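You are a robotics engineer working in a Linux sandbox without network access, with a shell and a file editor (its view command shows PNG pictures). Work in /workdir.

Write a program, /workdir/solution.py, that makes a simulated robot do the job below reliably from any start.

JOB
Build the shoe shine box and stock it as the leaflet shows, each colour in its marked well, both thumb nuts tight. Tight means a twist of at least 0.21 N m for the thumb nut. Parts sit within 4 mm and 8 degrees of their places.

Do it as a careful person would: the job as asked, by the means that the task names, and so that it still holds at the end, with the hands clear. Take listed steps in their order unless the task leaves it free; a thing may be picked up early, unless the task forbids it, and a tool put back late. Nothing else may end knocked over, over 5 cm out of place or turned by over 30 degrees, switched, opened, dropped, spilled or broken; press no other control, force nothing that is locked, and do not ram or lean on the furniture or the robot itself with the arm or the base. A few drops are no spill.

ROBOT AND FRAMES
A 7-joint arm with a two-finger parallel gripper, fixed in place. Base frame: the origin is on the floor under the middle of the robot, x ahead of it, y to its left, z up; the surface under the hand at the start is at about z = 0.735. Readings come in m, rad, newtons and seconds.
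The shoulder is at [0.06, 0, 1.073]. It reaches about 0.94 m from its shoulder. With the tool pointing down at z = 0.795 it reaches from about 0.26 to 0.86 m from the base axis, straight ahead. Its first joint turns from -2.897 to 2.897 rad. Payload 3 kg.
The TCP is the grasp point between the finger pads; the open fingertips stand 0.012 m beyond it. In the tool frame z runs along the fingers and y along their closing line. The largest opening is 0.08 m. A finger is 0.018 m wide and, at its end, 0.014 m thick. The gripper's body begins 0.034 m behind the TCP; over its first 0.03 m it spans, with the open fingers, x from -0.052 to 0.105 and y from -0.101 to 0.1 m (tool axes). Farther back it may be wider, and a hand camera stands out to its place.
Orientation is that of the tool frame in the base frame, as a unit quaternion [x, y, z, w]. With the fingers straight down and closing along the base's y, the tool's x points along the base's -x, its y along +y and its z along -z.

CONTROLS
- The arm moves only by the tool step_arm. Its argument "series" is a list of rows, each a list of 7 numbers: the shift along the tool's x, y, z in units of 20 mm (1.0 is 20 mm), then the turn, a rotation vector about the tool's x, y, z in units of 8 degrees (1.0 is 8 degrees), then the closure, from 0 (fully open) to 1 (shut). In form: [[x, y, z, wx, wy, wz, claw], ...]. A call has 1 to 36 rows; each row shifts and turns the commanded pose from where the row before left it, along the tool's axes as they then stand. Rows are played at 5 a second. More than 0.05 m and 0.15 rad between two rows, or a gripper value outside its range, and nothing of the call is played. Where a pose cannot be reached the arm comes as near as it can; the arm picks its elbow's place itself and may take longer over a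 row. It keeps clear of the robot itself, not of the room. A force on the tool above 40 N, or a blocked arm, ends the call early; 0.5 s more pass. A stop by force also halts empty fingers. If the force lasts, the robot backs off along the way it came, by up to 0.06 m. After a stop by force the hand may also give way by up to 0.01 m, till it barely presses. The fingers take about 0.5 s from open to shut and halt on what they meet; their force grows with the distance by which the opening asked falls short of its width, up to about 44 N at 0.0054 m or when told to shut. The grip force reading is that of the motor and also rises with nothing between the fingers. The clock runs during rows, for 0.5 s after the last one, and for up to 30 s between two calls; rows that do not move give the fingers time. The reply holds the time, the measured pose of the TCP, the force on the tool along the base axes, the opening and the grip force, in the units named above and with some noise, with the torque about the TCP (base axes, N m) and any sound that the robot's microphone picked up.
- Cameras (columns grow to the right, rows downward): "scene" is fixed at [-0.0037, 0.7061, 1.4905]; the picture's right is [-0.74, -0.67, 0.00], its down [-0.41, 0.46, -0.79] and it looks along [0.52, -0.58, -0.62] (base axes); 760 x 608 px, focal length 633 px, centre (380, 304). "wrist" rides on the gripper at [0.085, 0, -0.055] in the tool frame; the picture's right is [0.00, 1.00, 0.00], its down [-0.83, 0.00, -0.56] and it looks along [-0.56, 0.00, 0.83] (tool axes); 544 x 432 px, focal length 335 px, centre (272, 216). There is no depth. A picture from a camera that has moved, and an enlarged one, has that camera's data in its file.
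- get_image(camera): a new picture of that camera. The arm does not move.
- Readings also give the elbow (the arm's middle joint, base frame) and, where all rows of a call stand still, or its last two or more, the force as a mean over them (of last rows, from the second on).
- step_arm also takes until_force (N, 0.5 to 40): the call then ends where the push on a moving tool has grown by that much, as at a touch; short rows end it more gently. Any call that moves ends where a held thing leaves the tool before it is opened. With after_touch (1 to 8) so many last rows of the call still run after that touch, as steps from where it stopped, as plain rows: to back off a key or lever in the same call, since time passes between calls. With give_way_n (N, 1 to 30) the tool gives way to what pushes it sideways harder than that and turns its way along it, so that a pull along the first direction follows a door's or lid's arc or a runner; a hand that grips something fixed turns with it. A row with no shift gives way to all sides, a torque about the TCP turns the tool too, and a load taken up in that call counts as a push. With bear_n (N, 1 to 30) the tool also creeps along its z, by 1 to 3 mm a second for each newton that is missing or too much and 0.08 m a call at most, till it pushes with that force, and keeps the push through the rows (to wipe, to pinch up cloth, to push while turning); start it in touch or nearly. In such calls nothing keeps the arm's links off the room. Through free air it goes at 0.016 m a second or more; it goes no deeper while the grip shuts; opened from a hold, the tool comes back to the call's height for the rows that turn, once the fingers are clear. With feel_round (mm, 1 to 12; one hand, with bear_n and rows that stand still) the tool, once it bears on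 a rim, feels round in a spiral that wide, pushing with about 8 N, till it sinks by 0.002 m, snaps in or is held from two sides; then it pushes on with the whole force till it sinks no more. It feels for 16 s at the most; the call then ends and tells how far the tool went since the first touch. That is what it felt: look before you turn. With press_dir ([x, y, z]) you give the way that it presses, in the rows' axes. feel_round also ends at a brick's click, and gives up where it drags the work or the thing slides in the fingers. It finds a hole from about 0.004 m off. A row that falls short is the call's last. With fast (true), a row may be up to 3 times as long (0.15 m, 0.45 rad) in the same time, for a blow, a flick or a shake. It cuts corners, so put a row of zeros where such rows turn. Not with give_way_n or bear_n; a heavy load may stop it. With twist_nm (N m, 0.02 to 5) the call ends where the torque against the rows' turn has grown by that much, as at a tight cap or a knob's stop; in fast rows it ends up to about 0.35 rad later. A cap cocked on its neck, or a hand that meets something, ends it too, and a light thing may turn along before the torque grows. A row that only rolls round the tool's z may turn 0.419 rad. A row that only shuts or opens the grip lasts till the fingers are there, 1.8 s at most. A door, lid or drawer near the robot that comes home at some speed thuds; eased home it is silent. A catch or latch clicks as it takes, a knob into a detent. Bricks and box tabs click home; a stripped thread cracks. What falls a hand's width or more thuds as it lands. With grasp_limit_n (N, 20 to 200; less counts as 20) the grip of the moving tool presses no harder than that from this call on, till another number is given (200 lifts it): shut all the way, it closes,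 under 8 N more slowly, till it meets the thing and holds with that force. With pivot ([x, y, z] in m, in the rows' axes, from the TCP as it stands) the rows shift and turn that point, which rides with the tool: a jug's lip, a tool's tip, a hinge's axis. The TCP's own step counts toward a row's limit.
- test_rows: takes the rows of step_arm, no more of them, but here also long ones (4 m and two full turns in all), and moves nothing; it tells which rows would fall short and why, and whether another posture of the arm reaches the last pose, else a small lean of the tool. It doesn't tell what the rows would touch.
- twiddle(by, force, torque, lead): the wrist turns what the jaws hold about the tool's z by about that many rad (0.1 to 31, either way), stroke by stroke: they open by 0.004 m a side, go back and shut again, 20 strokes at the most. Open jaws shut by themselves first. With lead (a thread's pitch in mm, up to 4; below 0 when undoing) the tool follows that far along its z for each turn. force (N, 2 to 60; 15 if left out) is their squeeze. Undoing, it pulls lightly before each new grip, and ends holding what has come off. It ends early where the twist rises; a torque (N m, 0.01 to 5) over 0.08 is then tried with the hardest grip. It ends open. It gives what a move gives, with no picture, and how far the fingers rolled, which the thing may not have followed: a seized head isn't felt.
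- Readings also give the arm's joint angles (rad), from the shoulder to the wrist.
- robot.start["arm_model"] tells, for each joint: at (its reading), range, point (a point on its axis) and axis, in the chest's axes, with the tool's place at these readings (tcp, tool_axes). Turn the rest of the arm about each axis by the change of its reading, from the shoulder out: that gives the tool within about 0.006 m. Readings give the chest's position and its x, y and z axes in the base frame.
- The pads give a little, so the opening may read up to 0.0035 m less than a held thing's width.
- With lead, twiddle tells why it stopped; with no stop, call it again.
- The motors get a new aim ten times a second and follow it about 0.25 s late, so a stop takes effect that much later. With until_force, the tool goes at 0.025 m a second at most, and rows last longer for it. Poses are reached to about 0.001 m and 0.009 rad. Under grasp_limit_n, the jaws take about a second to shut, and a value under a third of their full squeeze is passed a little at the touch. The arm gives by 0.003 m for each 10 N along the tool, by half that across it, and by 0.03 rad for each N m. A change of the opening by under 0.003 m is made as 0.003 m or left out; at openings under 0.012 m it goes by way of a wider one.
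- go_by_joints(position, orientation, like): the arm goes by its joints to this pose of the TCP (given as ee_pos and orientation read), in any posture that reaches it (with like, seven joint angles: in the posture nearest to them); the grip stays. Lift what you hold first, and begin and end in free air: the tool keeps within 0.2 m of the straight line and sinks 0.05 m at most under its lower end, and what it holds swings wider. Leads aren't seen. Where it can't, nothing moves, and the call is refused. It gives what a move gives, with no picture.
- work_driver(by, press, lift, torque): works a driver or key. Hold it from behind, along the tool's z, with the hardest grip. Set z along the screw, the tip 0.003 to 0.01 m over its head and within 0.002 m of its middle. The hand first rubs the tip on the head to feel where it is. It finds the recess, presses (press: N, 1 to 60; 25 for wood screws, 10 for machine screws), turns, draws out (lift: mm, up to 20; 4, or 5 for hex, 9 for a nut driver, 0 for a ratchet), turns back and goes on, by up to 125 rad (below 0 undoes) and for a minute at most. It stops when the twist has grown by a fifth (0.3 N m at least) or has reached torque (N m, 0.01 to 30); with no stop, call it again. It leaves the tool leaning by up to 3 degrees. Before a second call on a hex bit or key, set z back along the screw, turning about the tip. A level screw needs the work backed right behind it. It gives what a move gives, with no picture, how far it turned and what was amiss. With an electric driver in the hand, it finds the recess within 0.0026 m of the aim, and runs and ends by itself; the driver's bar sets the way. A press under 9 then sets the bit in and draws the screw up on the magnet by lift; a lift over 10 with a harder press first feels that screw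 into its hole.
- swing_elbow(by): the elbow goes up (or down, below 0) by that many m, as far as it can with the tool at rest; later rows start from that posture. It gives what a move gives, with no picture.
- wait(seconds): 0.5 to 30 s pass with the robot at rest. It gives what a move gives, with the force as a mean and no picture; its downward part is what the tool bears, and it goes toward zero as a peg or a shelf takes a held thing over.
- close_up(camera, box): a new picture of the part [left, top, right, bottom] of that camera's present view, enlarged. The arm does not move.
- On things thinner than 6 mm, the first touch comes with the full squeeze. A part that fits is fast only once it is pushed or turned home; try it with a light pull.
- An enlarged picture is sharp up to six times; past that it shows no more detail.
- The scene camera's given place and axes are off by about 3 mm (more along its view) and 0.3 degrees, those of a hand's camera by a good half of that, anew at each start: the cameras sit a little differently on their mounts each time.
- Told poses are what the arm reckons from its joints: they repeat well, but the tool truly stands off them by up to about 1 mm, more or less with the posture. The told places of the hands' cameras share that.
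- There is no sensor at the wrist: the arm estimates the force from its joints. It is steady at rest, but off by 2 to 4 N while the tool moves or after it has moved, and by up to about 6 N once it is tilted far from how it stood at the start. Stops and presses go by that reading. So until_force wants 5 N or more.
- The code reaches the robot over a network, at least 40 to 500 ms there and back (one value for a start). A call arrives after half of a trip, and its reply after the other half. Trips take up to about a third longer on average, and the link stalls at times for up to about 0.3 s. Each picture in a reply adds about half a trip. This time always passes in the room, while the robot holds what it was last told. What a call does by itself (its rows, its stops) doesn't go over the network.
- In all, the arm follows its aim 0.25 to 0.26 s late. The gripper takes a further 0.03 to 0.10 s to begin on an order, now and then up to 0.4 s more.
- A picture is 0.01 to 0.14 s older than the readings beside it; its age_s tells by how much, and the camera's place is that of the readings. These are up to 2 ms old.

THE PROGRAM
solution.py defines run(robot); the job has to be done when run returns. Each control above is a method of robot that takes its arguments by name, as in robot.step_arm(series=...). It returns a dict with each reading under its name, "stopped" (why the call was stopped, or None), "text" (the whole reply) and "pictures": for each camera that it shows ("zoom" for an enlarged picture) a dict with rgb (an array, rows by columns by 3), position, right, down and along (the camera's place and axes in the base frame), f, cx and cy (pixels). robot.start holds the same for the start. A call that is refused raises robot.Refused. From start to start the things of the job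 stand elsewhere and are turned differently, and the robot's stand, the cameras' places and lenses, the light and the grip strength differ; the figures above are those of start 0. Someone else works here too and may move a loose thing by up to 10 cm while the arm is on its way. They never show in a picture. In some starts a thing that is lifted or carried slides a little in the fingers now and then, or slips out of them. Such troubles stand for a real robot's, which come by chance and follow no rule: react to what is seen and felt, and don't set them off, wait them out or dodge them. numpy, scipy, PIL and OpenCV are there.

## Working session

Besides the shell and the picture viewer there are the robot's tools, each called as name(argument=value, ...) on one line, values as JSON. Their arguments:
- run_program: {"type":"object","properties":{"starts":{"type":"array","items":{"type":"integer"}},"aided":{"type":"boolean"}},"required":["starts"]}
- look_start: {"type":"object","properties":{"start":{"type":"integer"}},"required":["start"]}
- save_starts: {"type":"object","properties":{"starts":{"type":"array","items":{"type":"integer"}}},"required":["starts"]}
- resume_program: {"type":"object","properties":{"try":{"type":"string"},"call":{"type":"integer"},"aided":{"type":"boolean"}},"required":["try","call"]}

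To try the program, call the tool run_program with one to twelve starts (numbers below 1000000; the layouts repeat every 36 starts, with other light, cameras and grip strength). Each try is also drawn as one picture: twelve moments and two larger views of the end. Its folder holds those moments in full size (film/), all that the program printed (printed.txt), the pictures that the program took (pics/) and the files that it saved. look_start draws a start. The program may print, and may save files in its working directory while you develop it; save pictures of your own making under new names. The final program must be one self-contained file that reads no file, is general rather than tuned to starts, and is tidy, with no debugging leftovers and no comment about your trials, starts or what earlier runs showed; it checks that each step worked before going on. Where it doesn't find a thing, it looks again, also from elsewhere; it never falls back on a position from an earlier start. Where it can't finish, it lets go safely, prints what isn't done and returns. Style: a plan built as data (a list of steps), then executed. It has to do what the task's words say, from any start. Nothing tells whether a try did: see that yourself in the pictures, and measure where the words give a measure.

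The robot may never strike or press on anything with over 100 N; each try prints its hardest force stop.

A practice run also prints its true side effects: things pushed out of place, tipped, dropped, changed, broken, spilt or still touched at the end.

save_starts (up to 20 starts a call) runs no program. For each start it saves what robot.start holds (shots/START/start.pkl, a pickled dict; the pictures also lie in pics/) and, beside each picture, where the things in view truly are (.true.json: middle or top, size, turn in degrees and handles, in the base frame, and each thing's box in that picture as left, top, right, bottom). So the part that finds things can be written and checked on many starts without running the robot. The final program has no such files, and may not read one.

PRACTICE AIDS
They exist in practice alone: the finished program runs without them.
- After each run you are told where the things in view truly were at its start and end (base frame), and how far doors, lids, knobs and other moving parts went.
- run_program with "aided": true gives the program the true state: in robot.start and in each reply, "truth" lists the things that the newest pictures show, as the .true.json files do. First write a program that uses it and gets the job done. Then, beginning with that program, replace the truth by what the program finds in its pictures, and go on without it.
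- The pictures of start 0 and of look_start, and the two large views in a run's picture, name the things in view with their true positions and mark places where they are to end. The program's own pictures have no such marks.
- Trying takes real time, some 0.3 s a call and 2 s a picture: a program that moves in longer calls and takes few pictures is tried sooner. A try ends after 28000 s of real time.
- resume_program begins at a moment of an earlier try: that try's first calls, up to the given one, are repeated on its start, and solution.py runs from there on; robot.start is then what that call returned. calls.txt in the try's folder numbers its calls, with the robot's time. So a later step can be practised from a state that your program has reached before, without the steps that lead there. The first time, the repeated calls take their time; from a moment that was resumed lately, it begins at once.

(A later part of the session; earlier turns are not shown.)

```bash
cd /workdir; cat src/f_things.py src/g_plan.py
```

```text
# ---------------------------------------------------------------------------------------------- the things

# A look is one way in which a thing may stand or lie: the piece of it that shows, the attitudes to start from,
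# how freely these vary about its three axes, and the paint that shows if it isn't the thing's own.
Look = namedtuple("Look", "shape attitudes sway paint", defaults=[None])


def tipped(degrees, count):
    return np.concatenate([turn(np.outer(around(count), Z)) @ turn(angle * DEG * X) for angle in degrees])


def disc_looks(top, shape, underside):
    return [Look(top, tipped([0], 1), (0, 0, 0)), Look(top, tipped([18], 8), (0.5, 0.5, 0)), Look(top, tipped([50, 90], 12), (1, 1, 0)),
            Look(shape, tipped([180], 1), (0, 0, 0), underside), Look(shape, tipped([95, 130, 160], 12), (1, 1, 0), underside)]


def stick_looks(top, shape):
    return [Look(top, tipped([0], 1), (0, 0, 0)), Look(shape, tipped([65, 80, 90], 24), (1, 1, 0)),
            Look(shape, tipped([20, 45, 115, 145, 180], 12), (1, 1, 0))]


def panel_looks(shape):
    return [Look(shape, tipped([0], 48), (0, 0, 1))]


Grips = namedtuple("Grips", "width span holds costs")


def grips(width, spots, tilts, depths, flips=(0,), cost=0, span=None):
    """Tool poses in a part's frame, and their costs, from spots (x, z) of one width and the depths of these in the fingers.

    The span is the widest place that the fingers pass on their way there.
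    """
    spot, tilt, depth, flip = grid(range(len(spots)), tilts, depths, flips)
    x, z = np.array(spots)[spot].T
    poses = flat(x * MM, 0, flip * np.pi, z * MM) @ pose(R=tool_axes(0 * tilt, tilt * DEG)) @ pose(np.outer(-depth * MM, Z))
    costs = np.minimum((tilt / 30) ** 2, 1.5 + np.abs(tilt) / 30) + (x / 45) ** 2 + (depth - min(depths)) / 2.5 + spot / 20
    return Grips(width * MM, (span or width) * MM, poses, cost + costs)


def edge_grips(width, spots, turned):
    """Grips across the edges of a panel that lies on either face, at spots (x, z); the fingertips end just short of the table."""
    spot, tilt, face, flip = grid(range(len(spots)), np.array([0, 15, -15, 25, -25, 33, -33, 40, -40]) * DEG, (1, -1), (0, 1))
    x, z = np.array(spots)[spot].T
    frames = flat(x * MM, 0, 0 * x, z * MM) @ spin(face * np.pi / 2, X) @ spin(turned * DEG + flip * np.pi)
    heights = (12 * np.cos(tilt) + 9 * np.abs(np.sin(tilt)) - 2.6) * MM
    return Grips(width * MM, width * MM, frames @ pose(np.outer(heights, Z), tool_axes(0 * tilt, tilt)), 3 + (x / 70) ** 2)


@dataclass(eq=False)
class Kind:
    """A kind of part. A fit of it counts from the quality sure on.

    Its seat takes it from entry above its place on; it may be let go as much as a drop too high.
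    The spare grips serve only to lay it better.
    """
    name: str
    shape: Shape
    looks: list
    sure: float
    grips: list
    entry: float
    drops: tuple = (0,)
    spins: int = 1
    spare_grips: tuple = ()

    @property
    def panel(self):
        return self.shape in (SIDE, DIVIDER, END)

    @property
    def plate(self):
        """The painted part of a panel."""
        return SIDE_PLATE if self.shape is SIDE else self.shape

    @property
    def round(self):
        return len(self.shape.profile) > 0

    @property
    def twins(self):
        """The turns that leave it as it was."""
        spins = spin(around(self.spins))
        return np.concatenate([spins, spins @ pose(self.shape.high * Z) @ spin(np.pi, Y)]) if self.shape in (SIDE, DIVIDER) else spins

    def upright(self, T):
        """Of the poses that are the same as T, one that stands on its foot as far as any does."""
        same = T @ self.twins
        return same[np.round(same[:, 2, 2], 3).argmax()]

    def lookalikes(self, T):
        """The pose, and the turned one that has nearly the same outline."""
        middle = pose(self.shape.middle)
        turned = {SIDE: spin(np.pi), REST: spin(np.pi), **dict.fromkeys((TIN, NUT), middle @ spin(np.pi, X) @ inverse(middle))}
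        return [T, T @ turned[self.shape]] if self.shape in turned else [T]

    def neighbours(self, T):
        """The poses that a fit at T may have been taken for."""
        ways, middle = level(around(6)), pose(self.shape.middle)
        poses = list(shifted(T, np.concatenate([9 * ways, np.outer((-14, -7, 0, 7, 14), Z)]) * MM))
        if self.panel:
            foot = pose(np.append(place(T, self.shape.middle)[:2], carry(T, self.shape.corners)[:, 2].min()))
            poses += list(foot @ spin(np.array([3, -3, 6, -6, 9, -9]) * DEG, unit(np.cross(Z, T[:3, 1]))) @ inverse(foot) @ T)
            shifts = np.concatenate([np.outer(np.arange(-32, 33, 8), X), np.outer((-7, 7), Y)])
        else:
            poses += list(T @ middle @ pose(R=turn(15 * DEG * ways)) @ inverse(middle))
            shifts = np.outer((-5, 0, 5), Z)
        return poses + [V for U in self.lookalikes(T) for V in U @ pose(shifts * MM)]

    def leeway(self, millimetres, degrees):
        return [millimetres] * 3 + [degrees, degrees, 0 if self.round else degrees]


ALL_TILTS = np.array([0, *np.outer([10, 20, 30, 40, 50, 60, 75, 90, 105, 120, 135, 155, 180], (1, -1)).ravel()])
SOME_TILTS = ALL_TILTS[:7]

TINS = Kind("tin", TIN, disc_looks(LID, TIN, "steel"), 0.55, [grips(44, [(0, 14), (0, 10.5)], ALL_TILTS, (5, 8, 10))], 7.7 * MM, (0, 3 * MM), 24)
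BOTTLES = Kind("bottle", BOTTLE, stick_looks(BOTTLE, BOTTLE), 0.42,
               [grips(21, [(0, 83)], ALL_TILTS, (3, 7)), grips(30, [(0, 50), (0, 35), (0, 18)], ALL_TILTS[7:], (2, 7), cost=0.5)],
               16 * MM, (0,), 24)
DAUBERS = Kind("dauber", DAUBER, stick_looks(BRUSH, DAUBER), 0.36,
               [grips(24, [(0, 65)], ALL_TILTS, (3, 6, 8)), grips(14, [(0, 40), (0, 25), (0, 12)], ALL_TILTS[9:], (3, 7), cost=2, span=24)],
               16 * MM, (0,), 24)
NUTS = Kind("thumb nut", NUT, disc_looks(NUT, NUT, None), 0.52, [grips(29, [(0, 10.5)], ALL_TILTS, (5, 7, 9))], 8 * MM, (0,), 24)
SIDES = Kind("side panel", SIDE, panel_looks(SIDE), 0.5,
             [grips(8, [(x, z) for z in (36, 43) for x in (24, -24, 34, -34, 46, -46)], SOME_TILTS, (3, 6), (0, 1))],
             54 * MM, (0, 4 * MM), 1,
             (edge_grips(52, [(x, 26) for x in (0, 35, -35, 70, -70, 100, -100)], 0),
              grips(8, [(x, 36) for x in (75, -75, 118, -118)], ALL_TILTS[:11], (4,), (0, 1), cost=-1)))
DIVIDERS = Kind("divider", DIVIDER, panel_looks(DIVIDER), 0.5,
                [grips(8, [(x, z) for z in (40, 46) for x in (0, 21, -21)], SOME_TILTS, (3, 7))],
                52 * MM, (0, 4 * MM, 8 * MM, 12 * MM), 2,
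                (edge_grips(52, [(x, 26) for x in (0, 25, -25, 50, -50)], 0), grips(8, [(50, 36), (-50, 36)], ALL_TILTS[:11], (4,), cost=1)))
ENDS = Kind("end panel", END, panel_looks(END), 0.5,
            [grips(8, [(x, z) for z in (110, 117) for x in (0, 18, -18, 24, -24)], SOME_TILTS, (3, 6))], 54 * MM, (0, 4 * MM), 2)
RESTS = Kind("foot rest", REST, [Look(SOLE, tipped([0], 72), (0.5, 0.3, 1)), Look(SOLE, tipped([-60, -30, 30, 60], 36), (3, 1, 1))], 0.48,
             [grips(54, [(x, 6) for x in (0, 20, -20, 45, -45)], SOME_TILTS, (6, 8), (0, 1))], 28 * MM)


@dataclass(eq=False)
class Thing:
    """One part. Once lost it has no pose and is sought near where it was; once in its seat it has the step that put it there."""
    kind: Kind
    paint: str
    pose: np.ndarray = None
    near: np.ndarray = None
    step: object = None
    guesses: list = field(default_factory=list)
    misses: list = field(default_factory=list)

    @property
    def solid(self):
        return self.kind.shape, self.pose

    @property
    def centre(self):
        return place(self.pose, self.kind.shape.middle)

    def __str__(self):
        return f"{self.paint} {self.kind.name}"


Find = namedtuple("Find", "merit kind paint pose")


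def overlap(shape, T, others):
    """The share of the shape's core that lies inside any of the others (shape, pose)."""
    points = carry(T, shape.skin[::3] - 3.5 * MM * shape.normals[::3])
    return max([np.mean(other.distance(carry(inverse(U), points)) < 0) for other, U in others], default=0)


def in_rack(shape, rack):
    """The poses in which the rack holds a part of this shape."""
    spots = [(x * MM, y * MM, -10 * MM) for panel, x, y, _ in SLOTS if panel is shape] + [(0, 0, 0)] * (shape is REST)
    return (rack @ pose(np.reshape(spots, (-1, 1, 3))) @ spin(around(2))).reshape(-1, 4, 4)


def on_end_in_rack(shape, rack):
    """The poses in which a pair of the rack's jaws holds a long panel on one of its ends."""
    spots = [(x + side * out, y, -10) for _, x, y, out in SLOTS for side in (1, -1) if shape in (SIDE, DIVIDER)]
    stands = rack @ pose(np.reshape(spots, (-1, 1, 1, 3)) * MM + shape.high[0] * Z) @ spin(around(2))[:, None]
    return (stands @ spin(np.array([90, -90]) * DEG, Y) @ pose(-shape.middle * Z)).reshape(-1, 4, 4)


def candidates(survey, thing, known, hints):
    """Rough poses for the thing in the survey, each with its likeness and its look. Till it is lost, two looks will do."""
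    kind, spots = thing.kind, {}
    for look in kind.looks[:2 if thing.near is None else None]:
        paint = look.paint or thing.paint
        if paint not in spots:
            spots[paint] = survey.spots(kind.shape, paint, 40)
            for shape, T in known:
                points = carry(inverse(T), spots[paint])
                if shape is LEAFLET:
                    spots[paint] = spots[paint][~np.all([shape.hides(place(inverse(T), v.eye), points, 3 * MM) for v in survey.views], 0)]
                elif shape is not BASE:
                    spots[paint] = spots[paint][shape.distance(points) > MM]
        if len(spots[paint]):
            yield from zip(*survey.by_paint(look, paint, spots[paint][:14], 3 + (kind is SIDES), hints), itertools.repeat(look))
            if kind.panel:
                yield from zip(*survey.by_cover(kind.plate, paint, spots[paint][:8], 3, known), itertools.repeat(look))


def finds(survey, thing, known, hints):
    """What may be this thing in the survey, apart from the known things (shape, pose).

    Places where it was missed, and those far from where it was lost, count less.
    """
    kind = thing.kind
    for T, likeness, look in candidates(survey, thing, known, hints):
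        if likeness > 0.2 and overlap(kind.shape, T, known) < 0.55:
            leeway = kind.leeway(4, 1 if abs(T[2, 2]) > 0.9999 else 6)
            best = max((fit(kind.shape, U, survey.views, leeway, reaches=(4, 3, 2)) for U in kind.lookalikes(T)), key=lambda f: f.quality)
            centre = place(best.pose, kind.shape.middle)
            doubt = 0.2 * min(sum(np.linalg.norm(miss - centre) < 0.03 for miss in thing.misses), 2)
            doubt += 0 if thing.near is None else np.clip(np.linalg.norm((centre - thing.near)[:2]) - 0.15, 0, 0.3)
            share = survey.share(look.shape, best.pose, look.paint or thing.paint)
            yield Find(likeness + best.quality + 0.5 * share - doubt, kind, thing.paint, best.pose)


def identify(survey, wanted, known, hints):
    """Gives poses to those of the wanted things that the survey shows, the most evident first. Hints gives likely poses for a kind."""
    taken, sorts = [], {(thing.kind, thing.paint): thing for thing in wanted}.values()
    found = [find for thing in sorts for find in finds(survey, thing, known, hints(thing.kind))]
    for merit, kind, paint, T in sorted(found, key=lambda f: -f.merit):
        thing = next((t for t in wanted if t.pose is None and (t.kind, t.paint) == (kind, paint)), None)
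        if thing and merit > 0.9 and overlap(kind.shape, T, known) < 0.55 and overlap(kind.shape, T, taken) < 0.05:
            thing.pose = T
            taken.append((kind.shape, T))


# ---------------------------------------------------------------------------------------------- planning

HIGH = TABLE + 0.19
SLACK = 3.5 * MM


def hand_points(gap):
    """Points of the hand in the tool's frame, and the room that each one takes."""
    rows = [np.column_stack([carry(T, shape.skin), np.full(len(shape.skin), 0 if shape is FINGER else 2 * MM)])
            for shape, T in [*hand_pieces(pose(), gap), (CAMERA, pose())]]
    wrist = np.array([(0, 0, -150, 48), (0, -58, -135, 40), (0, 55, -122, 18)]) * MM
    return np.concatenate([*rows, wrist])


def part_points(shape):
    return np.column_stack([shape.skin[::3], np.zeros(len(shape.skin[::3]))])


def clearance(poses, spheres, solids, floor=TABLE, within=0.012):
    """For each pose, the least distance of its spheres (x, y, z, radius) from the floor and the solids (shape, pose)."""
    form, poses = poses.shape[:-2], poses.reshape(-1, 4, 4)
    least = np.zeros(len(poses))
    for first in range(0, len(poses), 200):
        some = poses[first:first + 200].astype(np.float32)
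        x, y, z = (some[:, i, :3] @ spheres[:, :3].T.astype(np.float32) + some[:, i, 3:] for i in range(3))
        room = np.minimum(z - floor - spheres[:, 3], within)
        reach = (spheres[:, 3] + within).astype(np.float32)
        for shape, T in solids:
            corners = carry(T, shape.corners).astype(np.float32)
            low, high = corners.min(0), corners.max(0)
            at = np.nonzero((z < high[2] + reach) & (x > low[0] - reach) & (x < high[0] + reach)
                            & (y > low[1] - reach) & (y < high[1] + reach))
            points, radii = carry(inverse(T), np.column_stack([x[at], y[at], z[at]])), spheres[at[1], 3]
            for group in (radii < 5 * MM, radii >= 5 * MM):
                if group.any():
                    where = at[0][group], at[1][group]
                    room[where] = np.minimum(room[where], shape.distance(points[group], within + radii[group].max()) - radii[group])
        least[first:first + 200] = room.min(1)
    return least.reshape(form)


def arm_balls(chain, q):
    """The centres of balls, 52 mm in radius, that fill the wrist and the forearm."""
    tools, joints, axes = chain.forward(q)
    back = axes[:, 4] * np.sign((axes[:, 4] * (joints[:, 3] - joints[:, 4])).sum(1, keepdims=True))
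    spots = np.array([(0, -20), (0, 30), (0, 78), (60, 68), (120, 45), (130, -5), (190, 0), (250, 0)]) * MM
    forearm = joints[:, None, 4] + spots @ np.stack([back, axes[:, 5]], 1)
    return np.concatenate([carry(tools, np.outer((-0.19, -0.245), Z)), forearm], 1)


def arm_clearance(chain, q, solids):
    """The least distance of the forearm and the wrist from the table and the solids."""
    return clearance(pose(arm_balls(chain, q)), np.array([[0, 0, 0, 0.052]]), solids, within=0.04).min(1)


def way_up(tools):
    """The direction in which the open fingers leave what they straddle: upwards, and backwards too if they lean far."""
    closing, along = tools[..., :3, 1], tools[..., :3, 2]
    return unit(Z - closing * closing[..., 2:] - 0.6 * along * (along[..., 2:] > -0.68))


def rise(tools, spheres, least):
    """How far each tool has to rise for its spheres to pass over everything."""
    lowest = (tools[..., 2, :3] @ spheres[:, :3].T - spheres[:, 3]).min(-1) + tools[..., 2, 3]
    return np.maximum(HIGH - lowest, least)


def stances(chain, tools, gap, solids, lift):
    """The cost of standing at each tool pose, having come down from lift above it."""
    form, tools = tools.shape[:-2], tools.reshape(-1, 4, 4)
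    costs = np.full(len(tools), np.inf)
    ok = np.flatnonzero((tools[:, 2, 2] < -0.3) & (np.abs(tools[:, 2, 1]) < 0.65))
    room = clearance(tools[ok], hand_points(gap), solids)
    ok, room = ok[room > 0.8 * MM], room[room > 0.8 * MM]
    if len(ok):
        q, joints = chain.postures(tools[ok])
        ok, room, q, joints = (v[joints > 0.05] for v in (ok, room, q, joints))
    if len(ok):
        above, reached = chain.solve(shifted(tools[ok], lift * way_up(tools[ok])), q, 12)
        joints, camera_low = np.minimum(joints, chain.room(above)), np.minimum(np.arcsin(tools[ok, 2, 0]), 0)
        cost = (3 * np.maximum(1 - room / (6 * MM), 0) ** 2 + 0.4 * (1 - room / 0.012) + 5 * np.maximum(1 - joints / 0.45, 0) ** 2
                + 0.03 * (q[:, 6] ** 2 + q[:, 4] ** 2) + 1 + tools[ok, 2, 2] + 2 * camera_low ** 2)
        costs[ok] = np.where(reached & (joints > 0.05) & (arm_clearance(chain, q, solids) > 5 * MM), cost, np.inf)
    return costs.reshape(form)


def pickings(chain, tools, gap, solids):
    """The same for taking a thing, which the camera has to see from above."""
    costs, sighted = np.full(tools.shape[:-2], np.inf), tools[..., 2, 0] > -0.45
    costs[sighted] = stances(chain, tools[sighted], gap, solids, 0.19)
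    return costs


def column(tool):
    """The tool poses on the ways to and from this one, with open fingers and with a load."""
    return shifted(tool, np.concatenate([np.outer(np.array([0, 8, 18, 32, 50, 75, 110]) * MM, way) for way in (way_up(tool), Z)]))


def column_clear(tool, gap, solids):
    return clearance(column(tool), hand_points(gap), solids).min() > 0.5 * MM


def placements(chain, span, hold, goals, solids, drops):
    """The cost of each hold (first axis) for putting the part at each goal, with the tool poses and drops for it."""
    tools = goals @ hold[:, None]
    costs, chosen = np.full(tools.shape[:2], np.inf), np.zeros(tools.shape[:2])
    for drop in drops:
        todo = costs > 2
        cost = stances(chain, shifted(tools[todo], drop * Z), span + 2 * SLACK, solids, 0.17) + drop / (5 * MM)
        chosen[todo] = np.where(cost < costs[todo], drop, chosen[todo])
        costs[todo] = np.minimum(cost, costs[todo])
    return costs, shifted(tools, chosen[..., None] * Z), chosen


def best_placement(costs, tools, span, solids):
    for index in np.argsort(costs)[:12]:
        if np.isfinite(costs[index]) and column_clear(tools[index], span + 2 * SLACK, solids):
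            return index
    return None


# Goals are poses for a part, with their costs, the drops from which it may be let go and the grips that may bring it there.
Goals = namedtuple("Goals", "poses costs drops grips")
Move = namedtuple("Move", "cost tool end gap hold grips")


def usable_grips(kind, goals, low=-1, high=20):
    """Of the holds with costs from low to high, those that clear the part itself and point down at some goal."""
    for width, span, holds, costs in goals.grips:
        usable = (costs > low) & (costs <= high) & ((goals.poses @ holds[:, None])[..., 2, 2].min(1) < -0.3)
        usable[usable] = clearance(holds[usable], hand_points(span + 2 * SLACK), [(kind.shape, pose())], -1) > 1.5 * MM
        if usable.any():
            yield Grips(width, span, holds[usable], costs[usable])


def best_move(chain, kind, T, grips, goals, solids, bound):
    """The cheapest move below the bound, by one of these grips, that takes a part from T to one of the goals; or None."""
    _, span, holds, hold_costs = grips
    tools, gaps = T @ kind.twins @ holds[:, None], np.minimum(span + 2 * np.array([7 * MM, SLACK]), OPEN)
    options = np.array([pickings(chain, tools, gap, solids) + extra for gap, extra in zip(gaps, (0, 1.5))])
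    live = np.flatnonzero(options.min((0, 2)) + hold_costs < bound)
    if len(live) == 0:
        return None
    costs, ends, _ = placements(chain, span, holds[live], goals.poses, solids, goals.drops)
    costs += goals.costs
    totals = options[:, live] + (costs.min(1) + hold_costs[live])[:, None]
    for index in np.argsort(totals, axis=None)[:40]:
        narrow, row, turned = np.unravel_index(index, totals.shape)
        tool = tools[live[row], turned]
        if totals.flat[index] >= bound:
            break
        end = best_placement(costs[row], ends[row], span, solids) if column_clear(tool, gaps[narrow], solids) else None
        if end is not None:
            return Move(totals.flat[index], tool, ends[row, end], gaps[narrow], holds[live[row]], grips)
    return None


def plan_pick(chain, kind, T, goals, solids):
    """The best way to take a part at T so that it can be put at one of the goals, or None. Cheap holds are weighed first."""
    best, limits = None, (-1, 1.3, 2.5, 4, 5.5, 20)
    for low, high in zip(limits, limits[1:]):
        for grips in usable_grips(kind, goals, low, high):
            best = best_move(chain, kind, T, grips, goals, solids, best.cost if best else 99) or best
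        if best and best.cost < high + 1.2:
            break
    return best


def shoves(kind, T):
    """The ways to push a part from T: the level motions that it goes through, the spot that is pushed and the first direction."""
    axis, centre = 2 if kind.round else 0, place(T, kind.shape.middle)
    yaw, length = heading(T[:3, axis]), np.ptp(kind.shape.corners[:, axis]) * np.hypot(*T[:2, axis])
    for way in level(yaw + around(4 if length > 0.05 else 8)):
        yield pose(np.outer(np.arange(0.008, 0.2, 0.008), way)), centre, way
    for end, sense in itertools.product((1, -1), repeat=2) if length > 0.05 else ():
        spot, hub = centre + np.outer((0.4, -0.3), end * length * level(yaw))
        turns = spin(sense * np.arange(0.008, min(1.1 * length, 0.16), 0.008) / (0.7 * length))
        yield pose(hub) @ turns @ pose(-hub), spot, level(yaw + end * sense * np.pi / 2)


def stroke(chain, kind, T, shove, solids):
    """The poses of the shut fingers for as much of a shove as there is room for: first the start, then one for each motion."""
    (motions, spot, way), hand, part = shove, hand_points(0), [(kind.shape, T)]
    skin = carry(T, kind.shape.skin) - spot
    room = clearance(np.array([pose(), *motions]) @ pose(spot + 2 * MM * Z), np.pad(skin[::2], ((0, 0), (0, 1))), solids, 0, 2 * MM)
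    motions = motions[np.minimum.accumulate(room[1:]) > min(room[0], 0) - 0.5 * MM]
    skin = skin[np.abs(skin @ np.cross(Z, way)) < 0.01]
    if len(motions) == 0 or len(skin) == 0:
        return []
    rear = skin[skin @ way < (skin @ way).min() + 4 * MM]
    swing, lean, height = grid(around(32), np.array([0, 12, -12, 22, 28, 35]) * DEG, (0.1, 0.5))
    axes = tool_axes(heading(way) + swing, lean)
    tips = carry(pose(R=axes), box((-9, 9), (-14, 14), (12,)) * MM)
    lift = np.maximum(rear[:, 2].min() + height * np.ptp(rear[:, 2]), TABLE + 2 * MM - spot[2]) - tips[..., 2].min(1)
    starts = pose(spot + np.outer((skin @ way).min() - (tips @ way).max(1), way) + np.outer(lift, Z), axes)
    ok = np.flatnonzero(clearance(starts, hand[::7], solids, within=MM) > -2 * MM)
    starts = shifted(starts[ok, None], np.outer(np.arange(1, -14, -1.5) * MM, way))
    apart = clearance(starts, hand[hand[:, 3] == 0][::2], part, 0, 4 * MM) > 2.5 * MM
    starts = starts[np.arange(len(ok)), apart.argmax(1)]
    costs = stances(chain, starts, 0, solids + part, 0.19) + (np.abs(np.sin(2 * swing)) + 2 * np.abs(lean) + height)[ok]
    starts, costs = (v[np.argsort(costs)[:min(np.isfinite(costs).sum(), 40)]] for v in (starts, costs))
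    tracks = pose(np.swapaxes(carry(np.array([pose(), *motions]), starts[:, :3, 3]), 0, 1), starts[:, None, :3, :3])
    tracks[:, 1:, :3, 3] += 3 * MM * (motions[:, :3, :3] @ way)
    free = np.minimum.accumulate(clearance(tracks, hand[::2], solids, within=2 * MM), 1) > MM
    for best in np.argsort(costs - free.sum(1))[:8]:
        track = tracks[best, free[best]]
        q, joints = chain.postures(track)
        track = track[np.logical_and.accumulate((joints > 0.05) & (arm_clearance(chain, q, solids) > 5 * MM))]
        if len(track) > 1 and column_clear(track[0], 0, solids + part) and column_clear(track[-1], 0, solids):
            return track
    return []


def grip_room(kind, T, goals, solids):
    """A function that tells, for poses to which a part at T may be slid, how much room the hand has to take it there."""
    options = []
    for _, span, holds, costs in usable_grips(kind, goals):
        hand, holds = hand_points(span + 3 * SLACK)[::3], (kind.twins @ holds[:, None]).reshape(-1, 4, 4)
        tools = T @ holds
        ok = (tools[:, 2, 2] < -0.6) & (tools[:, 2, 0] > -0.3) & (np.abs(tools[:, 2, 1]) < 0.14)
        ok[ok] = clearance(tools[ok], hand, []) > 0.8 * MM
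        if ok.any():
            apart = leaders(carry(tools[ok], np.array([0 * Z, 0.1 * X, 0.1 * Y])), tools[ok, 2, 0] / 2 - tools[ok, 2, 2], 0.025, 16)
            options.append((holds[ok][apart], hand))
    return lambda poses: np.max([np.full(len(poses), -1.0), *[clearance(poses[:, None] @ holds, hand, solids, 0).max(1)
                                                              for holds, hand in options]], 0)


def plan_push(chain, kind, T, goals, solids):
    """The first of up to three strokes after which a part at T can be taken to a goal, or else has more room; or None."""
    room_at = grip_room(kind, T, goals, solids)
    front, fallback = [(T, None, 0)], (room_at(T[None])[0] + 3 * MM, None)
    for _ in range(3):
        reached, rooms = [], []
        for start, first, effort in front:
            for shove in shoves(kind, start):
                track = stroke(chain, kind, start, shove, solids)
                ends = shove[0][:max(len(track) - 1, 0)] @ start
                reached += [(end, track[:n + 2] if first is None else first, effort + n) for n, end in enumerate(ends)]
                rooms += list(room_at(ends))
        if not reached:
            break
        rooms, ends = np.array(rooms), np.array([end for end, _, _ in reached])
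        merits = rooms - 0.25 * MM * np.array([effort for _, _, effort in reached])
        marks = carry(ends, np.array([kind.shape.low, kind.shape.high]))
        for best in leaders(marks, np.where(rooms > MM, merits, -np.inf), 0.015, 8):
            if plan_pick(chain, kind, ends[best], goals, solids):
                return reached[best][1]
        fallback = max(fallback, (merits.max(), reached[merits.argmax()][1]), key=lambda pair: pair[0])
        front = [reached[i] for i in leaders(marks, merits, 0.02, 12)]
    return fallback[1]


def route(chain, start, goal, spheres, solids, floor):
    """Postures that lead from start to goal, raised and drawn in as far as needed to pass everything."""
    best = None
    for shoulder, elbow in ((0, 0), (0.12, 0), (0.3, 0.15), (0.5, 0.4), (0.8, 0.7)):
        offset = np.array([0, -shoulder, 0, elbow, 0, 0, 0])
        stops = np.clip([start, start + offset, goal + offset, goal] if shoulder else [start, goal], chain.low + 0.02, chain.high - 0.02)
        path = np.concatenate([np.linspace(a, b, 3 + int(np.abs(b - a).max() / 0.06)) for a, b in zip(stops, stops[1:])])
        room = np.minimum(clearance(chain.forward(path)[0], spheres, solids, floor, 0.03), arm_clearance(chain, path, solids))
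        margin = room.min() - min(0.025, 0.8 * room[0], 0.8 * room[-1], room[0] - MM, room[-1] - MM)
        if best is None or margin > best[0]:
            best = margin, stops
        if margin >= 0:
            break
    if best[0] < -0.015:
        raise Trouble("there is no clear way for the arm")
    return [q for a, b in zip(best[1], best[1][1:]) for q in legs(chain, a, b)]


def legs(chain, a, b):
    """Splits a move of the joints till each leg keeps the tool near a straight line."""
    points = chain.forward(np.linspace(a, b, 9))[0][:, :3, 3]
    off = points - np.linspace(points[0], points[-1], 9)
    if np.linalg.norm(off, axis=1).max() < 0.1 and points[:, 2].min() > points[[0, -1], 2].min() - 0.03:
        return [b]
    return legs(chain, a, (a + b) / 2) + legs(chain, (a + b) / 2, b)
```

```bash
cd /workdir; cat src/h_scene.py
```

```text
# ---------------------------------------------------------------------------------------------- keeping track

# Places to look at, as (x, y) in the base's frame, swing from the line of the arm and slant, in degrees.
RACK_SIGHTS = [(-0.37, 0, 0, 30), (-0.37, 0, 40, 12), (-0.37, 0, -55, 15)]
STOCK_SIGHTS = [(0.3, 0, -45, 30), (0.33, 0.12, 0, 25), (0.33, -0.1, 0, 5), (0.35, 0, 45, 25), (0.2, 0.1, 20, 10)]
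BASE_SIGHTS = [(0, 0, 90, 30), (0, 0, 0, 5), (0, 0, 0, 45), (0, 0, -90, 30)]
REVIEW_SIGHTS = [(0, 0, 60, 15), (0, 0, -60, 15)]
SURE = 0.45
PILE = 0.155


class Scene:
    """What is known of the table and of the hand's load, and the moves through free air to learn more."""

    def __init__(self, arm, things):
        self.arm, self.things = arm, things
        self.fixtures, self.marks = {}, {}
        self.held = self.in_hand = self.as_taken = self.grips = None
        self.floor = TABLE + 0.27
        self.first_picture = arm.robot.start["pictures"]["wrist"]
        self.lens = self.told_lens = inverse(arm.tool) @ camera_pose(self.first_picture)

    @property
    def base(self):
        return self.fixtures[BASE]

    @property
    def load(self):
        return self.arm.tool @ self.in_hand

    def standing(self, *without):
        return [thing for thing in self.things if thing.pose is not None and thing is not self.held and thing not in without]

    def loose(self, *without):
        return [thing for thing in self.standing(*without) if thing.step is None]

    def solids(self, *without):
        return [(shape, T) for shape, T in self.fixtures.items() if shape not in without] + [t.solid for t in self.standing(*without)]

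    def blockers(self, *without):
        """What may hide things from the camera, the hand's load included."""
        load = [(self.held.kind.shape, self.load)] if self.held and self.held not in without else []
        return [(shape, T) for shape, T in self.solids(*without) if shape not in (RACK, TRAY, LEAFLET)] + load

    def spheres(self):
        load = np.zeros((0, 3)) if self.held is None else carry(self.in_hand, self.held.kind.shape.skin[::3])
        return np.concatenate([hand_points(self.arm.gap), np.column_stack([load, np.zeros(len(load))])])

    def lying_on(self, shape, T, *without):
        """The loose things that the shape would meet if it were lifted from the pose T."""
        lifted = shifted(T, np.outer(np.arange(0.01, 0.1, 0.008), Z))
        return [thing for thing in self.loose(*without) if clearance(lifted, part_points(shape), [thing.solid], 0).min() < -3 * MM]

    def on_tray(self, thing):
        """Poses on the emptiest spots of the tray, upright or lying, with their costs."""
        shape, shoulder = thing.kind.shape, self.arm.chain.shoulder
        spots = carry(self.fixtures[TRAY], box(np.linspace(-90, 90, 7), (-125, -100, -75, -50, -25, 105, 125), (8,)) * MM)
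        room = clearance(pose(spots), np.array([[0, 0, 0.03, 0]]), self.solids(thing, TRAY), 0, 0.12)
        costs = 25 * (0.12 - room) + 6 * np.abs(np.linalg.norm((spots - shoulder)[:, :2], axis=1) - 0.55)
        costs += 2.0 * (np.linalg.norm(spots - thing.centre, axis=1) < 0.05) + 3 * (not thing.kind.round)
        yaws = spin(heading(self.fixtures[TRAY][:3, 0]) + around(8))
        attitudes = [(pose(), 0), *[(T @ spin(np.pi / 2, Y), 4) for T in yaws]] if thing.kind.round else [(T, 0) for T in yaws]
        for spot in leaders(spots[:, None], -costs, 0.07, 3):
            for T, cost in attitudes:
                yield shifted(T, spots[spot] - place(T, shape.middle) * (1, 1, 0) - carry(T, shape.corners)[:, 2].min() * Z), costs[spot] + cost

    def resting_places(self, thing, away=0.0):
        """The free poses, on the tray or in the rack and this far away, in which the thing may be set aside, and their costs."""
        shape = thing.kind.shape
        places = list(self.on_tray(thing)) if TRAY in self.fixtures else []
        if RACK in self.fixtures:
            places += [(T, 0) for T in in_rack(shape, self.fixtures[RACK])] + [(T, 4) for T in on_end_in_rack(shape, self.fixtures[RACK])]
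        others = self.solids(thing, RACK)
        free = [(T, cost) for T, cost in places if clearance(shifted(T, 4 * MM * Z), part_points(shape), others, 0) > 3 * MM]
        free = [(T, cost) for T, cost in free if np.linalg.norm(place(T, shape.middle) - thing.centre) >= away]
        if not free:
            raise Trouble(f"there is no room to set the {thing} aside")
        return (np.array(part) for part in zip(*free))

    def resting_goals(self, thing, then=None, away=0.0):
        """The resting places as goals; if other goals are to follow, those from which one move leads there, or None."""
        kind, (poses, costs) = thing.kind, self.resting_places(thing, away)
        if then:
            moves = [plan_pick(self.arm.chain, kind, T, then, self.solids(thing)) for T in poses]
            costs = costs + [move.cost if move else np.inf for move in moves]
        useful, spins = np.isfinite(costs), spin(around(8 if kind.round else 1))
        if not useful.any():
            return None
        costs = np.repeat(costs[useful] - costs.min(), len(spins))
        return Goals((poses[useful, None] @ spins).reshape(-1, 4, 4), costs, (0,), [*kind.grips, *kind.spare_grips])

    def stages(self, thing, goals):
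        """The goals, then the resting places that are one, two and three moves short of them."""
        for _ in range(4):
            yield goals
            goals = self.resting_goals(thing, goals)
            if goals is None:
                return

    # Moving

    def rise(self):
        """Lifts the hand till it and its load pass over everything."""
        way = Z if self.held else way_up(self.arm.aim)
        lift = rise(self.arm.aim, self.spheres(), 0) / way[2]
        if lift > 3 * MM:
            self.check(self.arm.move(shifted(self.arm.aim, lift * way)))

    def travel(self, q):
        for stop in route(self.arm.chain, self.arm.q, q, self.spheres(), self.solids(), self.floor):
            self.check(self.arm.jump(stop))

    def lose(self, thing, near):
        thing.pose, thing.near, thing.step = None, near, None

    def miss(self, thing):
        """Notes that the thing is not where it was taken to be."""
        thing.misses.append(thing.centre)
        self.lose(thing, thing.centre if thing.near is None else thing.near)

    def check(self, stopped=None):
        """Raises if the load has gone or a move was stopped."""
        if self.held and self.arm.gap < self.grips.width - 5.5 * MM:
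            thing, self.held = self.held, None
            ends = np.array([place(T @ self.in_hand, thing.kind.shape.middle) for T in (self.arm.before, self.arm.tool)])
            self.lose(thing, ends.mean(0))
            thing.guesses = [T for T in thing.guesses if np.abs(place(T, thing.kind.shape.middle) - ends)[:, :2].max() < 0.03]
            raise Trouble(f"the {thing} has left the fingers")
        if stopped:
            raise Trouble(f"the arm was stopped: {stopped}")

    # Looking

    def picture(self, points=None):
        """A view from where the hand stands, enlarged on the points if there are any."""
        arm, box = self.arm, None
        if points is not None:
            size = np.array(self.first_picture["rgb"].shape[1::-1])
            pixels = np.clip(View(self.first_picture, arm.tool, arm.gap, self.lens).project(points), 0, size)
            share = np.clip((np.ptp(pixels, axis=0) / size).max(), 0.2, 1)
            corner = np.clip((pixels.min(0) + pixels.max(0) - share * size) / 2, 0, (1 - share) * size)
            box = [int(v) for v in (*corner, *(corner + share * size))] if share < 0.85 else None
        reply = arm.robot.close_up(camera="wrist", box=box) if box else arm.robot.get_image(camera="wrist")
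        picture = reply["pictures"]["zoom" if box else "wrist"]
        arm.retrim((camera_pose(picture) @ inverse(self.told_lens))[:3, :3])
        return View(picture, arm.tool, arm.gap, self.lens)

    def gaze(self, target, swing, slant, distance, points=None):
        """The view of a target from about this swing, slant (degrees) and distance, in a list; none if out of reach."""
        chain = self.arm.chain
        farther, share, more = grid((0, 0.05, 0.12), (1, 0.7, 0.4), (0, 10, -10, 20, 30))
        axes = tool_axes(heading(target - chain.shoulder) + share * swing * DEG, (slant + more) * DEG)
        tools = pose(target, axes @ turn(np.pi / 2 * Z)) @ pose(np.outer(-distance - farther, Z)) @ inverse(self.lens)
        q, room = chain.postures(tools)
        free = (room > 0.08) & (clearance(tools, self.spheres(), self.solids(), self.floor, 0.03) > 0.02)
        free &= arm_clearance(chain, q, self.solids()) > 0.035
        if not free.any():
            return []
        self.travel(q[np.where(free, 20 * farther + 3 * (1 - share) + np.abs(more) / 15, np.inf).argmin()])
        self.arm.pause()
        return [self.picture(points)]

    def tour(self, sights, distance=0.42):
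        return [view for x, y, *angles in sights for view in self.gaze(place(self.base, (x, y, 0.025)), *angles, distance)]

    def find_flat(self, shape, survey, **search):
        """The best fit of a shape that lies level, either way round."""
        poses = [T @ spin(angle) for T in survey.by_outline(shape, **search) for angle in (0, np.pi)]
        return max((fit(shape, T, survey.views, [8, 8, 0, 0, 0, 3], reaches=(8, 5, 3)) for T in poses), key=lambda f: f.quality)

    def find_base(self):
        """Sweeps the table ever more widely till the base shows, and returns the views."""
        shoulder, views = self.arm.chain.shoulder, []
        ahead = heading(self.arm.tool[:3, 3] - shoulder)
        for swings in ((0, -40, 40), (20, -20), (65, -65), (90, -90)):
            for swing in swings:
                views += self.gaze(np.append((shoulder + 0.58 * level(ahead + swing * DEG))[:2], TABLE), 0, 20, 0.58)
            found = self.find_flat(BASE, Survey(views), count=3)
            if found.quality > SURE:
                self.fixtures[BASE] = found.pose
                return views
        raise Trouble("the base is nowhere to be seen")

    def find_leaflet(self, views):
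        """The leaflet stands in the way behind the base; the hand keeps high unless it is found."""
        attitudes = turn(np.outer(heading(self.base[:3, 0]) + np.linspace(-0.6, 0.6, 9), Z))
        spots = carry(self.base, box(np.linspace(-0.3, 0.3, 11), np.linspace(0.12, 0.42, 6), (0.05,)))
        poses, _ = Survey(views, 0).by_paint(Look(LEAFLET_FOOT, attitudes, (0, 0, 1)), "white", spots, 5)
        found = max((fit(LEAFLET, T, views, [8, 8, 0, 0, 0, 3], reaches=(8, 5, 3)) for T in poses), key=lambda f: f.quality)
        if found.quality > SURE:
            self.fixtures[LEAFLET], self.floor = found.pose, HIGH - 0.03

    def read_marks(self, steps, views):
        """Notes for each of the steps, all of one kind, the paint that its well is marked with."""
        paints = [thing.paint for thing in self.things if thing.kind is steps[0].kind]
        shown = np.zeros((len(steps), len(paints)))
        for view in views:
            maps = paint_maps(view)[1]
            for row, step in enumerate(steps):
                points = carry(self.base, step.mark)
                pixels = view.project(points[view.shows(points, self.blockers(BASE))])[None]
                shown[row] += [sample(maps[paint], pixels).sum() if pixels.size else 0 for paint in paints]
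        for row, column in zip(*linear_sum_assignment(shown / (shown.sum(1, keepdims=True) + 500), maximize=True)):
            self.marks[steps[row]] = paints[column]

    def hints(self, kind):
        """The poses in which the rack or a well would hold a part of this kind."""
        wells = [step.seat(self) for step in self.marks if step.kind is kind]
        return [*wells, *(in_rack(kind.shape, self.fixtures[RACK]) if RACK in self.fixtures else ())]

    def identify(self, survey, things):
        identify(survey, [t for t in things if t.pose is None], self.solids(RACK, TRAY), self.hints)

    def explore(self, plan):
        """Finds the base, learns how the camera sits, and finds everything else."""
        self.check(self.arm.move(shifted(self.arm.aim, max(TABLE + 0.41 - self.arm.aim[2, 3], 0) * Z)))
        sweep = self.find_base()
        rack, stock = self.tour(RACK_SIGHTS), self.tour(STOCK_SIGHTS)
        self.find_leaflet(sweep + stock[-1:] + rack[:1])
        near = self.tour(BASE_SIGHTS, 0.3)
        found, mount = calibrate(self.base, sweep + rack + stock + near, [])
        self.fixtures[BASE], self.lens = found.pose, self.lens @ mount
        rack, stock = Survey(rack), Survey(stock)
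        tray = self.find_flat(TRAY, stock, avoid=[self.base], count=3)
        rest = self.find_flat(REST, rack, heights=[0.018], avoid=[self.base])
        if tray.quality > SURE:
            self.fixtures[TRAY] = tray.pose
        if rest.quality > SURE:
            self.fixtures[RACK] = next(t for t in self.things if t.kind is RESTS).pose = rest.pose
        for survey, is_round in ((rack, False), (stock, True)):
            self.identify(survey, [t for t in self.things if t.kind.round == is_round])
        for kind in dict.fromkeys(step.kind for step in plan if step.mark is not None):
            self.read_marks([step for step in plan if step.kind is kind], near)

    def search(self, thing):
        """Looks round where the thing was last, then all over the table, and yields whenever it has a pose to try."""
        if thing.pose is not None:
            yield
        while thing.guesses:
            thing.pose = thing.guesses.pop()
            yield
        places = [] if thing.near is None else [np.append(thing.near[:2], TABLE + 0.02)]
        places += list(carry(self.base, box((0.3, 0.5, 0, -0.36), (0.12, -0.12), (0.02,))))
        for target in sorted(places, key=lambda p: np.linalg.norm(p - places[0])):
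            views = [view for angles in ((-60, 22), (0, 12), (60, 22)) for view in self.gaze(target, *angles, 0.4)]
            for survey in [Survey(views, PILE)] * 2 if views else ():
                self.identify(survey, self.things)
                if thing.pose is None:
                    break
                yield

    # Measuring

    def refit(self, thing, views, millimetres=3, degrees=5):
        return fit(thing.kind.shape, thing.pose, views, thing.kind.leeway(millimetres, degrees), self.blockers(thing), (4, 2.5, 1.5, 1.5))

    def locate(self, thing, views):
        """The best fit near the thing's pose. The nearest one stands unless one round it is better."""
        kind, blockers, found = thing.kind, self.blockers(thing), self.refit(thing, views)
        starts = kind.neighbours(thing.pose)
        if kind.panel and len(views) > 1:
            covers, _ = Survey(views, PILE).by_cover(kind.plate, thing.paint, thing.centre[None], 4, blockers)
            starts += [U for T in covers for U in kind.lookalikes(T)]
        for _ in range(3):
            other = best_fit(kind.shape, starts, views, kind.leeway(4, 6), blockers)
            other = fit(kind.shape, other.pose, views, kind.leeway(1, 1), blockers, (1.5,))
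            if other.weight < found.weight + (0.01 if kind.panel else 0.025):
                break
            found, starts = other, kind.neighbours(other.pose)
        return found._replace(pose=kind.upright(found.pose))

    def surroundings(self, thing, margin):
        shape = thing.kind.shape
        return carry(thing.pose, box(*np.transpose([shape.low - margin, shape.high + margin])))

    def inspect(self, thing):
        """Measures a thing from two sides, or three if it isn't upright, and searches for it if it has gone."""
        for _ in self.search(thing):
            sights = [(-50, 25), (50, 25)] if thing.pose[2, 2] > 0.99 else [(-55, 22), (0, 45), (55, 22)]
            distance, points = 0.3 if thing.kind.round else 0.36, self.surroundings(thing, 0.04)
            views = [view for angles in sights for view in self.gaze(thing.centre, *angles, distance, points)]
            found = self.locate(thing, views) if views else None
            others = [t.solid for t in self.standing(thing)]
            if found and found.quality > thing.kind.sure and overlap(thing.kind.shape, found.pose, others) < 0.2:
                thing.pose, thing.guesses = found.pose, []
                if angle_between(thing.pose[:3, 2], Z) < 3 * DEG:
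                    thing.pose = pose(thing.pose[:3, 3], tip_onto(thing.pose[:3, 2], Z) @ thing.pose[:3, :3])
                    thing.pose = self.refit(thing, views, 1, 0).pose
                return views
            self.miss(thing)
        raise Trouble(f"the {thing} is nowhere to be seen")

    def set_base(self, T):
        """What is in the base goes along with it."""
        change = T @ inverse(self.base)
        self.fixtures[BASE] = T
        for thing in self.things:
            if thing.step:
                thing.pose = change @ thing.pose

    def refit_base(self, views):
        """Measures the base anew, and finds it again if it has been moved; returns whether enough of it showed."""
        found = fit(BASE, self.base, views, [2, 2, 2, 0.1, 0.1, 0.5], self.blockers(BASE), (3, 2, 1.2))
        if found.count <= 60:
            return False
        farther = fit(BASE, self.base, views, [5, 5, 1, 0.1, 0.1, 2], self.blockers(BASE), (8, 5, 3, 2, 1.2))
        found = farther if farther.quality > found.quality + 0.03 else found
        if found.quality < SURE:
            self.rise()
            views = self.tour(BASE_SIGHTS)
            poses = [T @ spin(np.pi * (T[:3, 0] @ self.base[:3, 0] < 0)) for T in Survey(views).by_outline(BASE, count=8)]
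            for T in poses:
                self.set_base(T)
                again = fit(BASE, T, views, [8, 8, 0, 0, 0, 3], self.blockers(BASE), (8, 5, 3))
                found = max(found, again, key=lambda f: f.quality)
            self.set_base(found.pose)
            raise Trouble("the base was not where it had been")
        self.set_base(found.pose)
        return True

    def refit_load(self, views, margin=0.05):
        """Measures how the held thing sits in the fingers, taking it to have slid or swung only if that fits better by the margin."""
        kind, tool = self.held.kind, self.arm.tool
        up = unit(Z - tool[:3, 1] * tool[2, 1])
        pinch = pose(place(tool, 4 * MM * Z), np.column_stack([np.cross(tool[:3, 1], up), tool[:3, 1], up]))
        steady, loose = ([2, 0.7, 0.05, 0.3, 0.2, 0], [3, 0.7, 4, 0.3, 5, 0]) if kind.round else (
            [0.05, 0.7, 0.05, 0, 0.03, 0.1], [0.25, 0.7, 4, 0, 5, 0.1])
        fits = [fit(kind.shape, T, views, steady, (), (3, 2, 1.5, 1), inverse(T) @ pinch) for T in (tool @ self.as_taken, self.load)]
        found = max(fits, key=lambda f: f.quality)
        starts, centre = [found.pose], inverse(found.pose) @ pinch
        if found.quality < kind.sure + 0.2:
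            sink, swing = grid(np.array([0, 4, 8, 13]) * MM, np.array([0, 5, -5, 11, -11, 19, -19, 30, -30]) * DEG)
            starts = pinch @ pose(np.outer(-sink, Z)) @ spin(swing, Y) @ inverse(centre)
        slid = best_fit(kind.shape, starts, views, loose, (), centre)
        if slid.quality > found.quality + margin:
            found = slid
        self.in_hand = inverse(tool) @ found.pose
        return found
```

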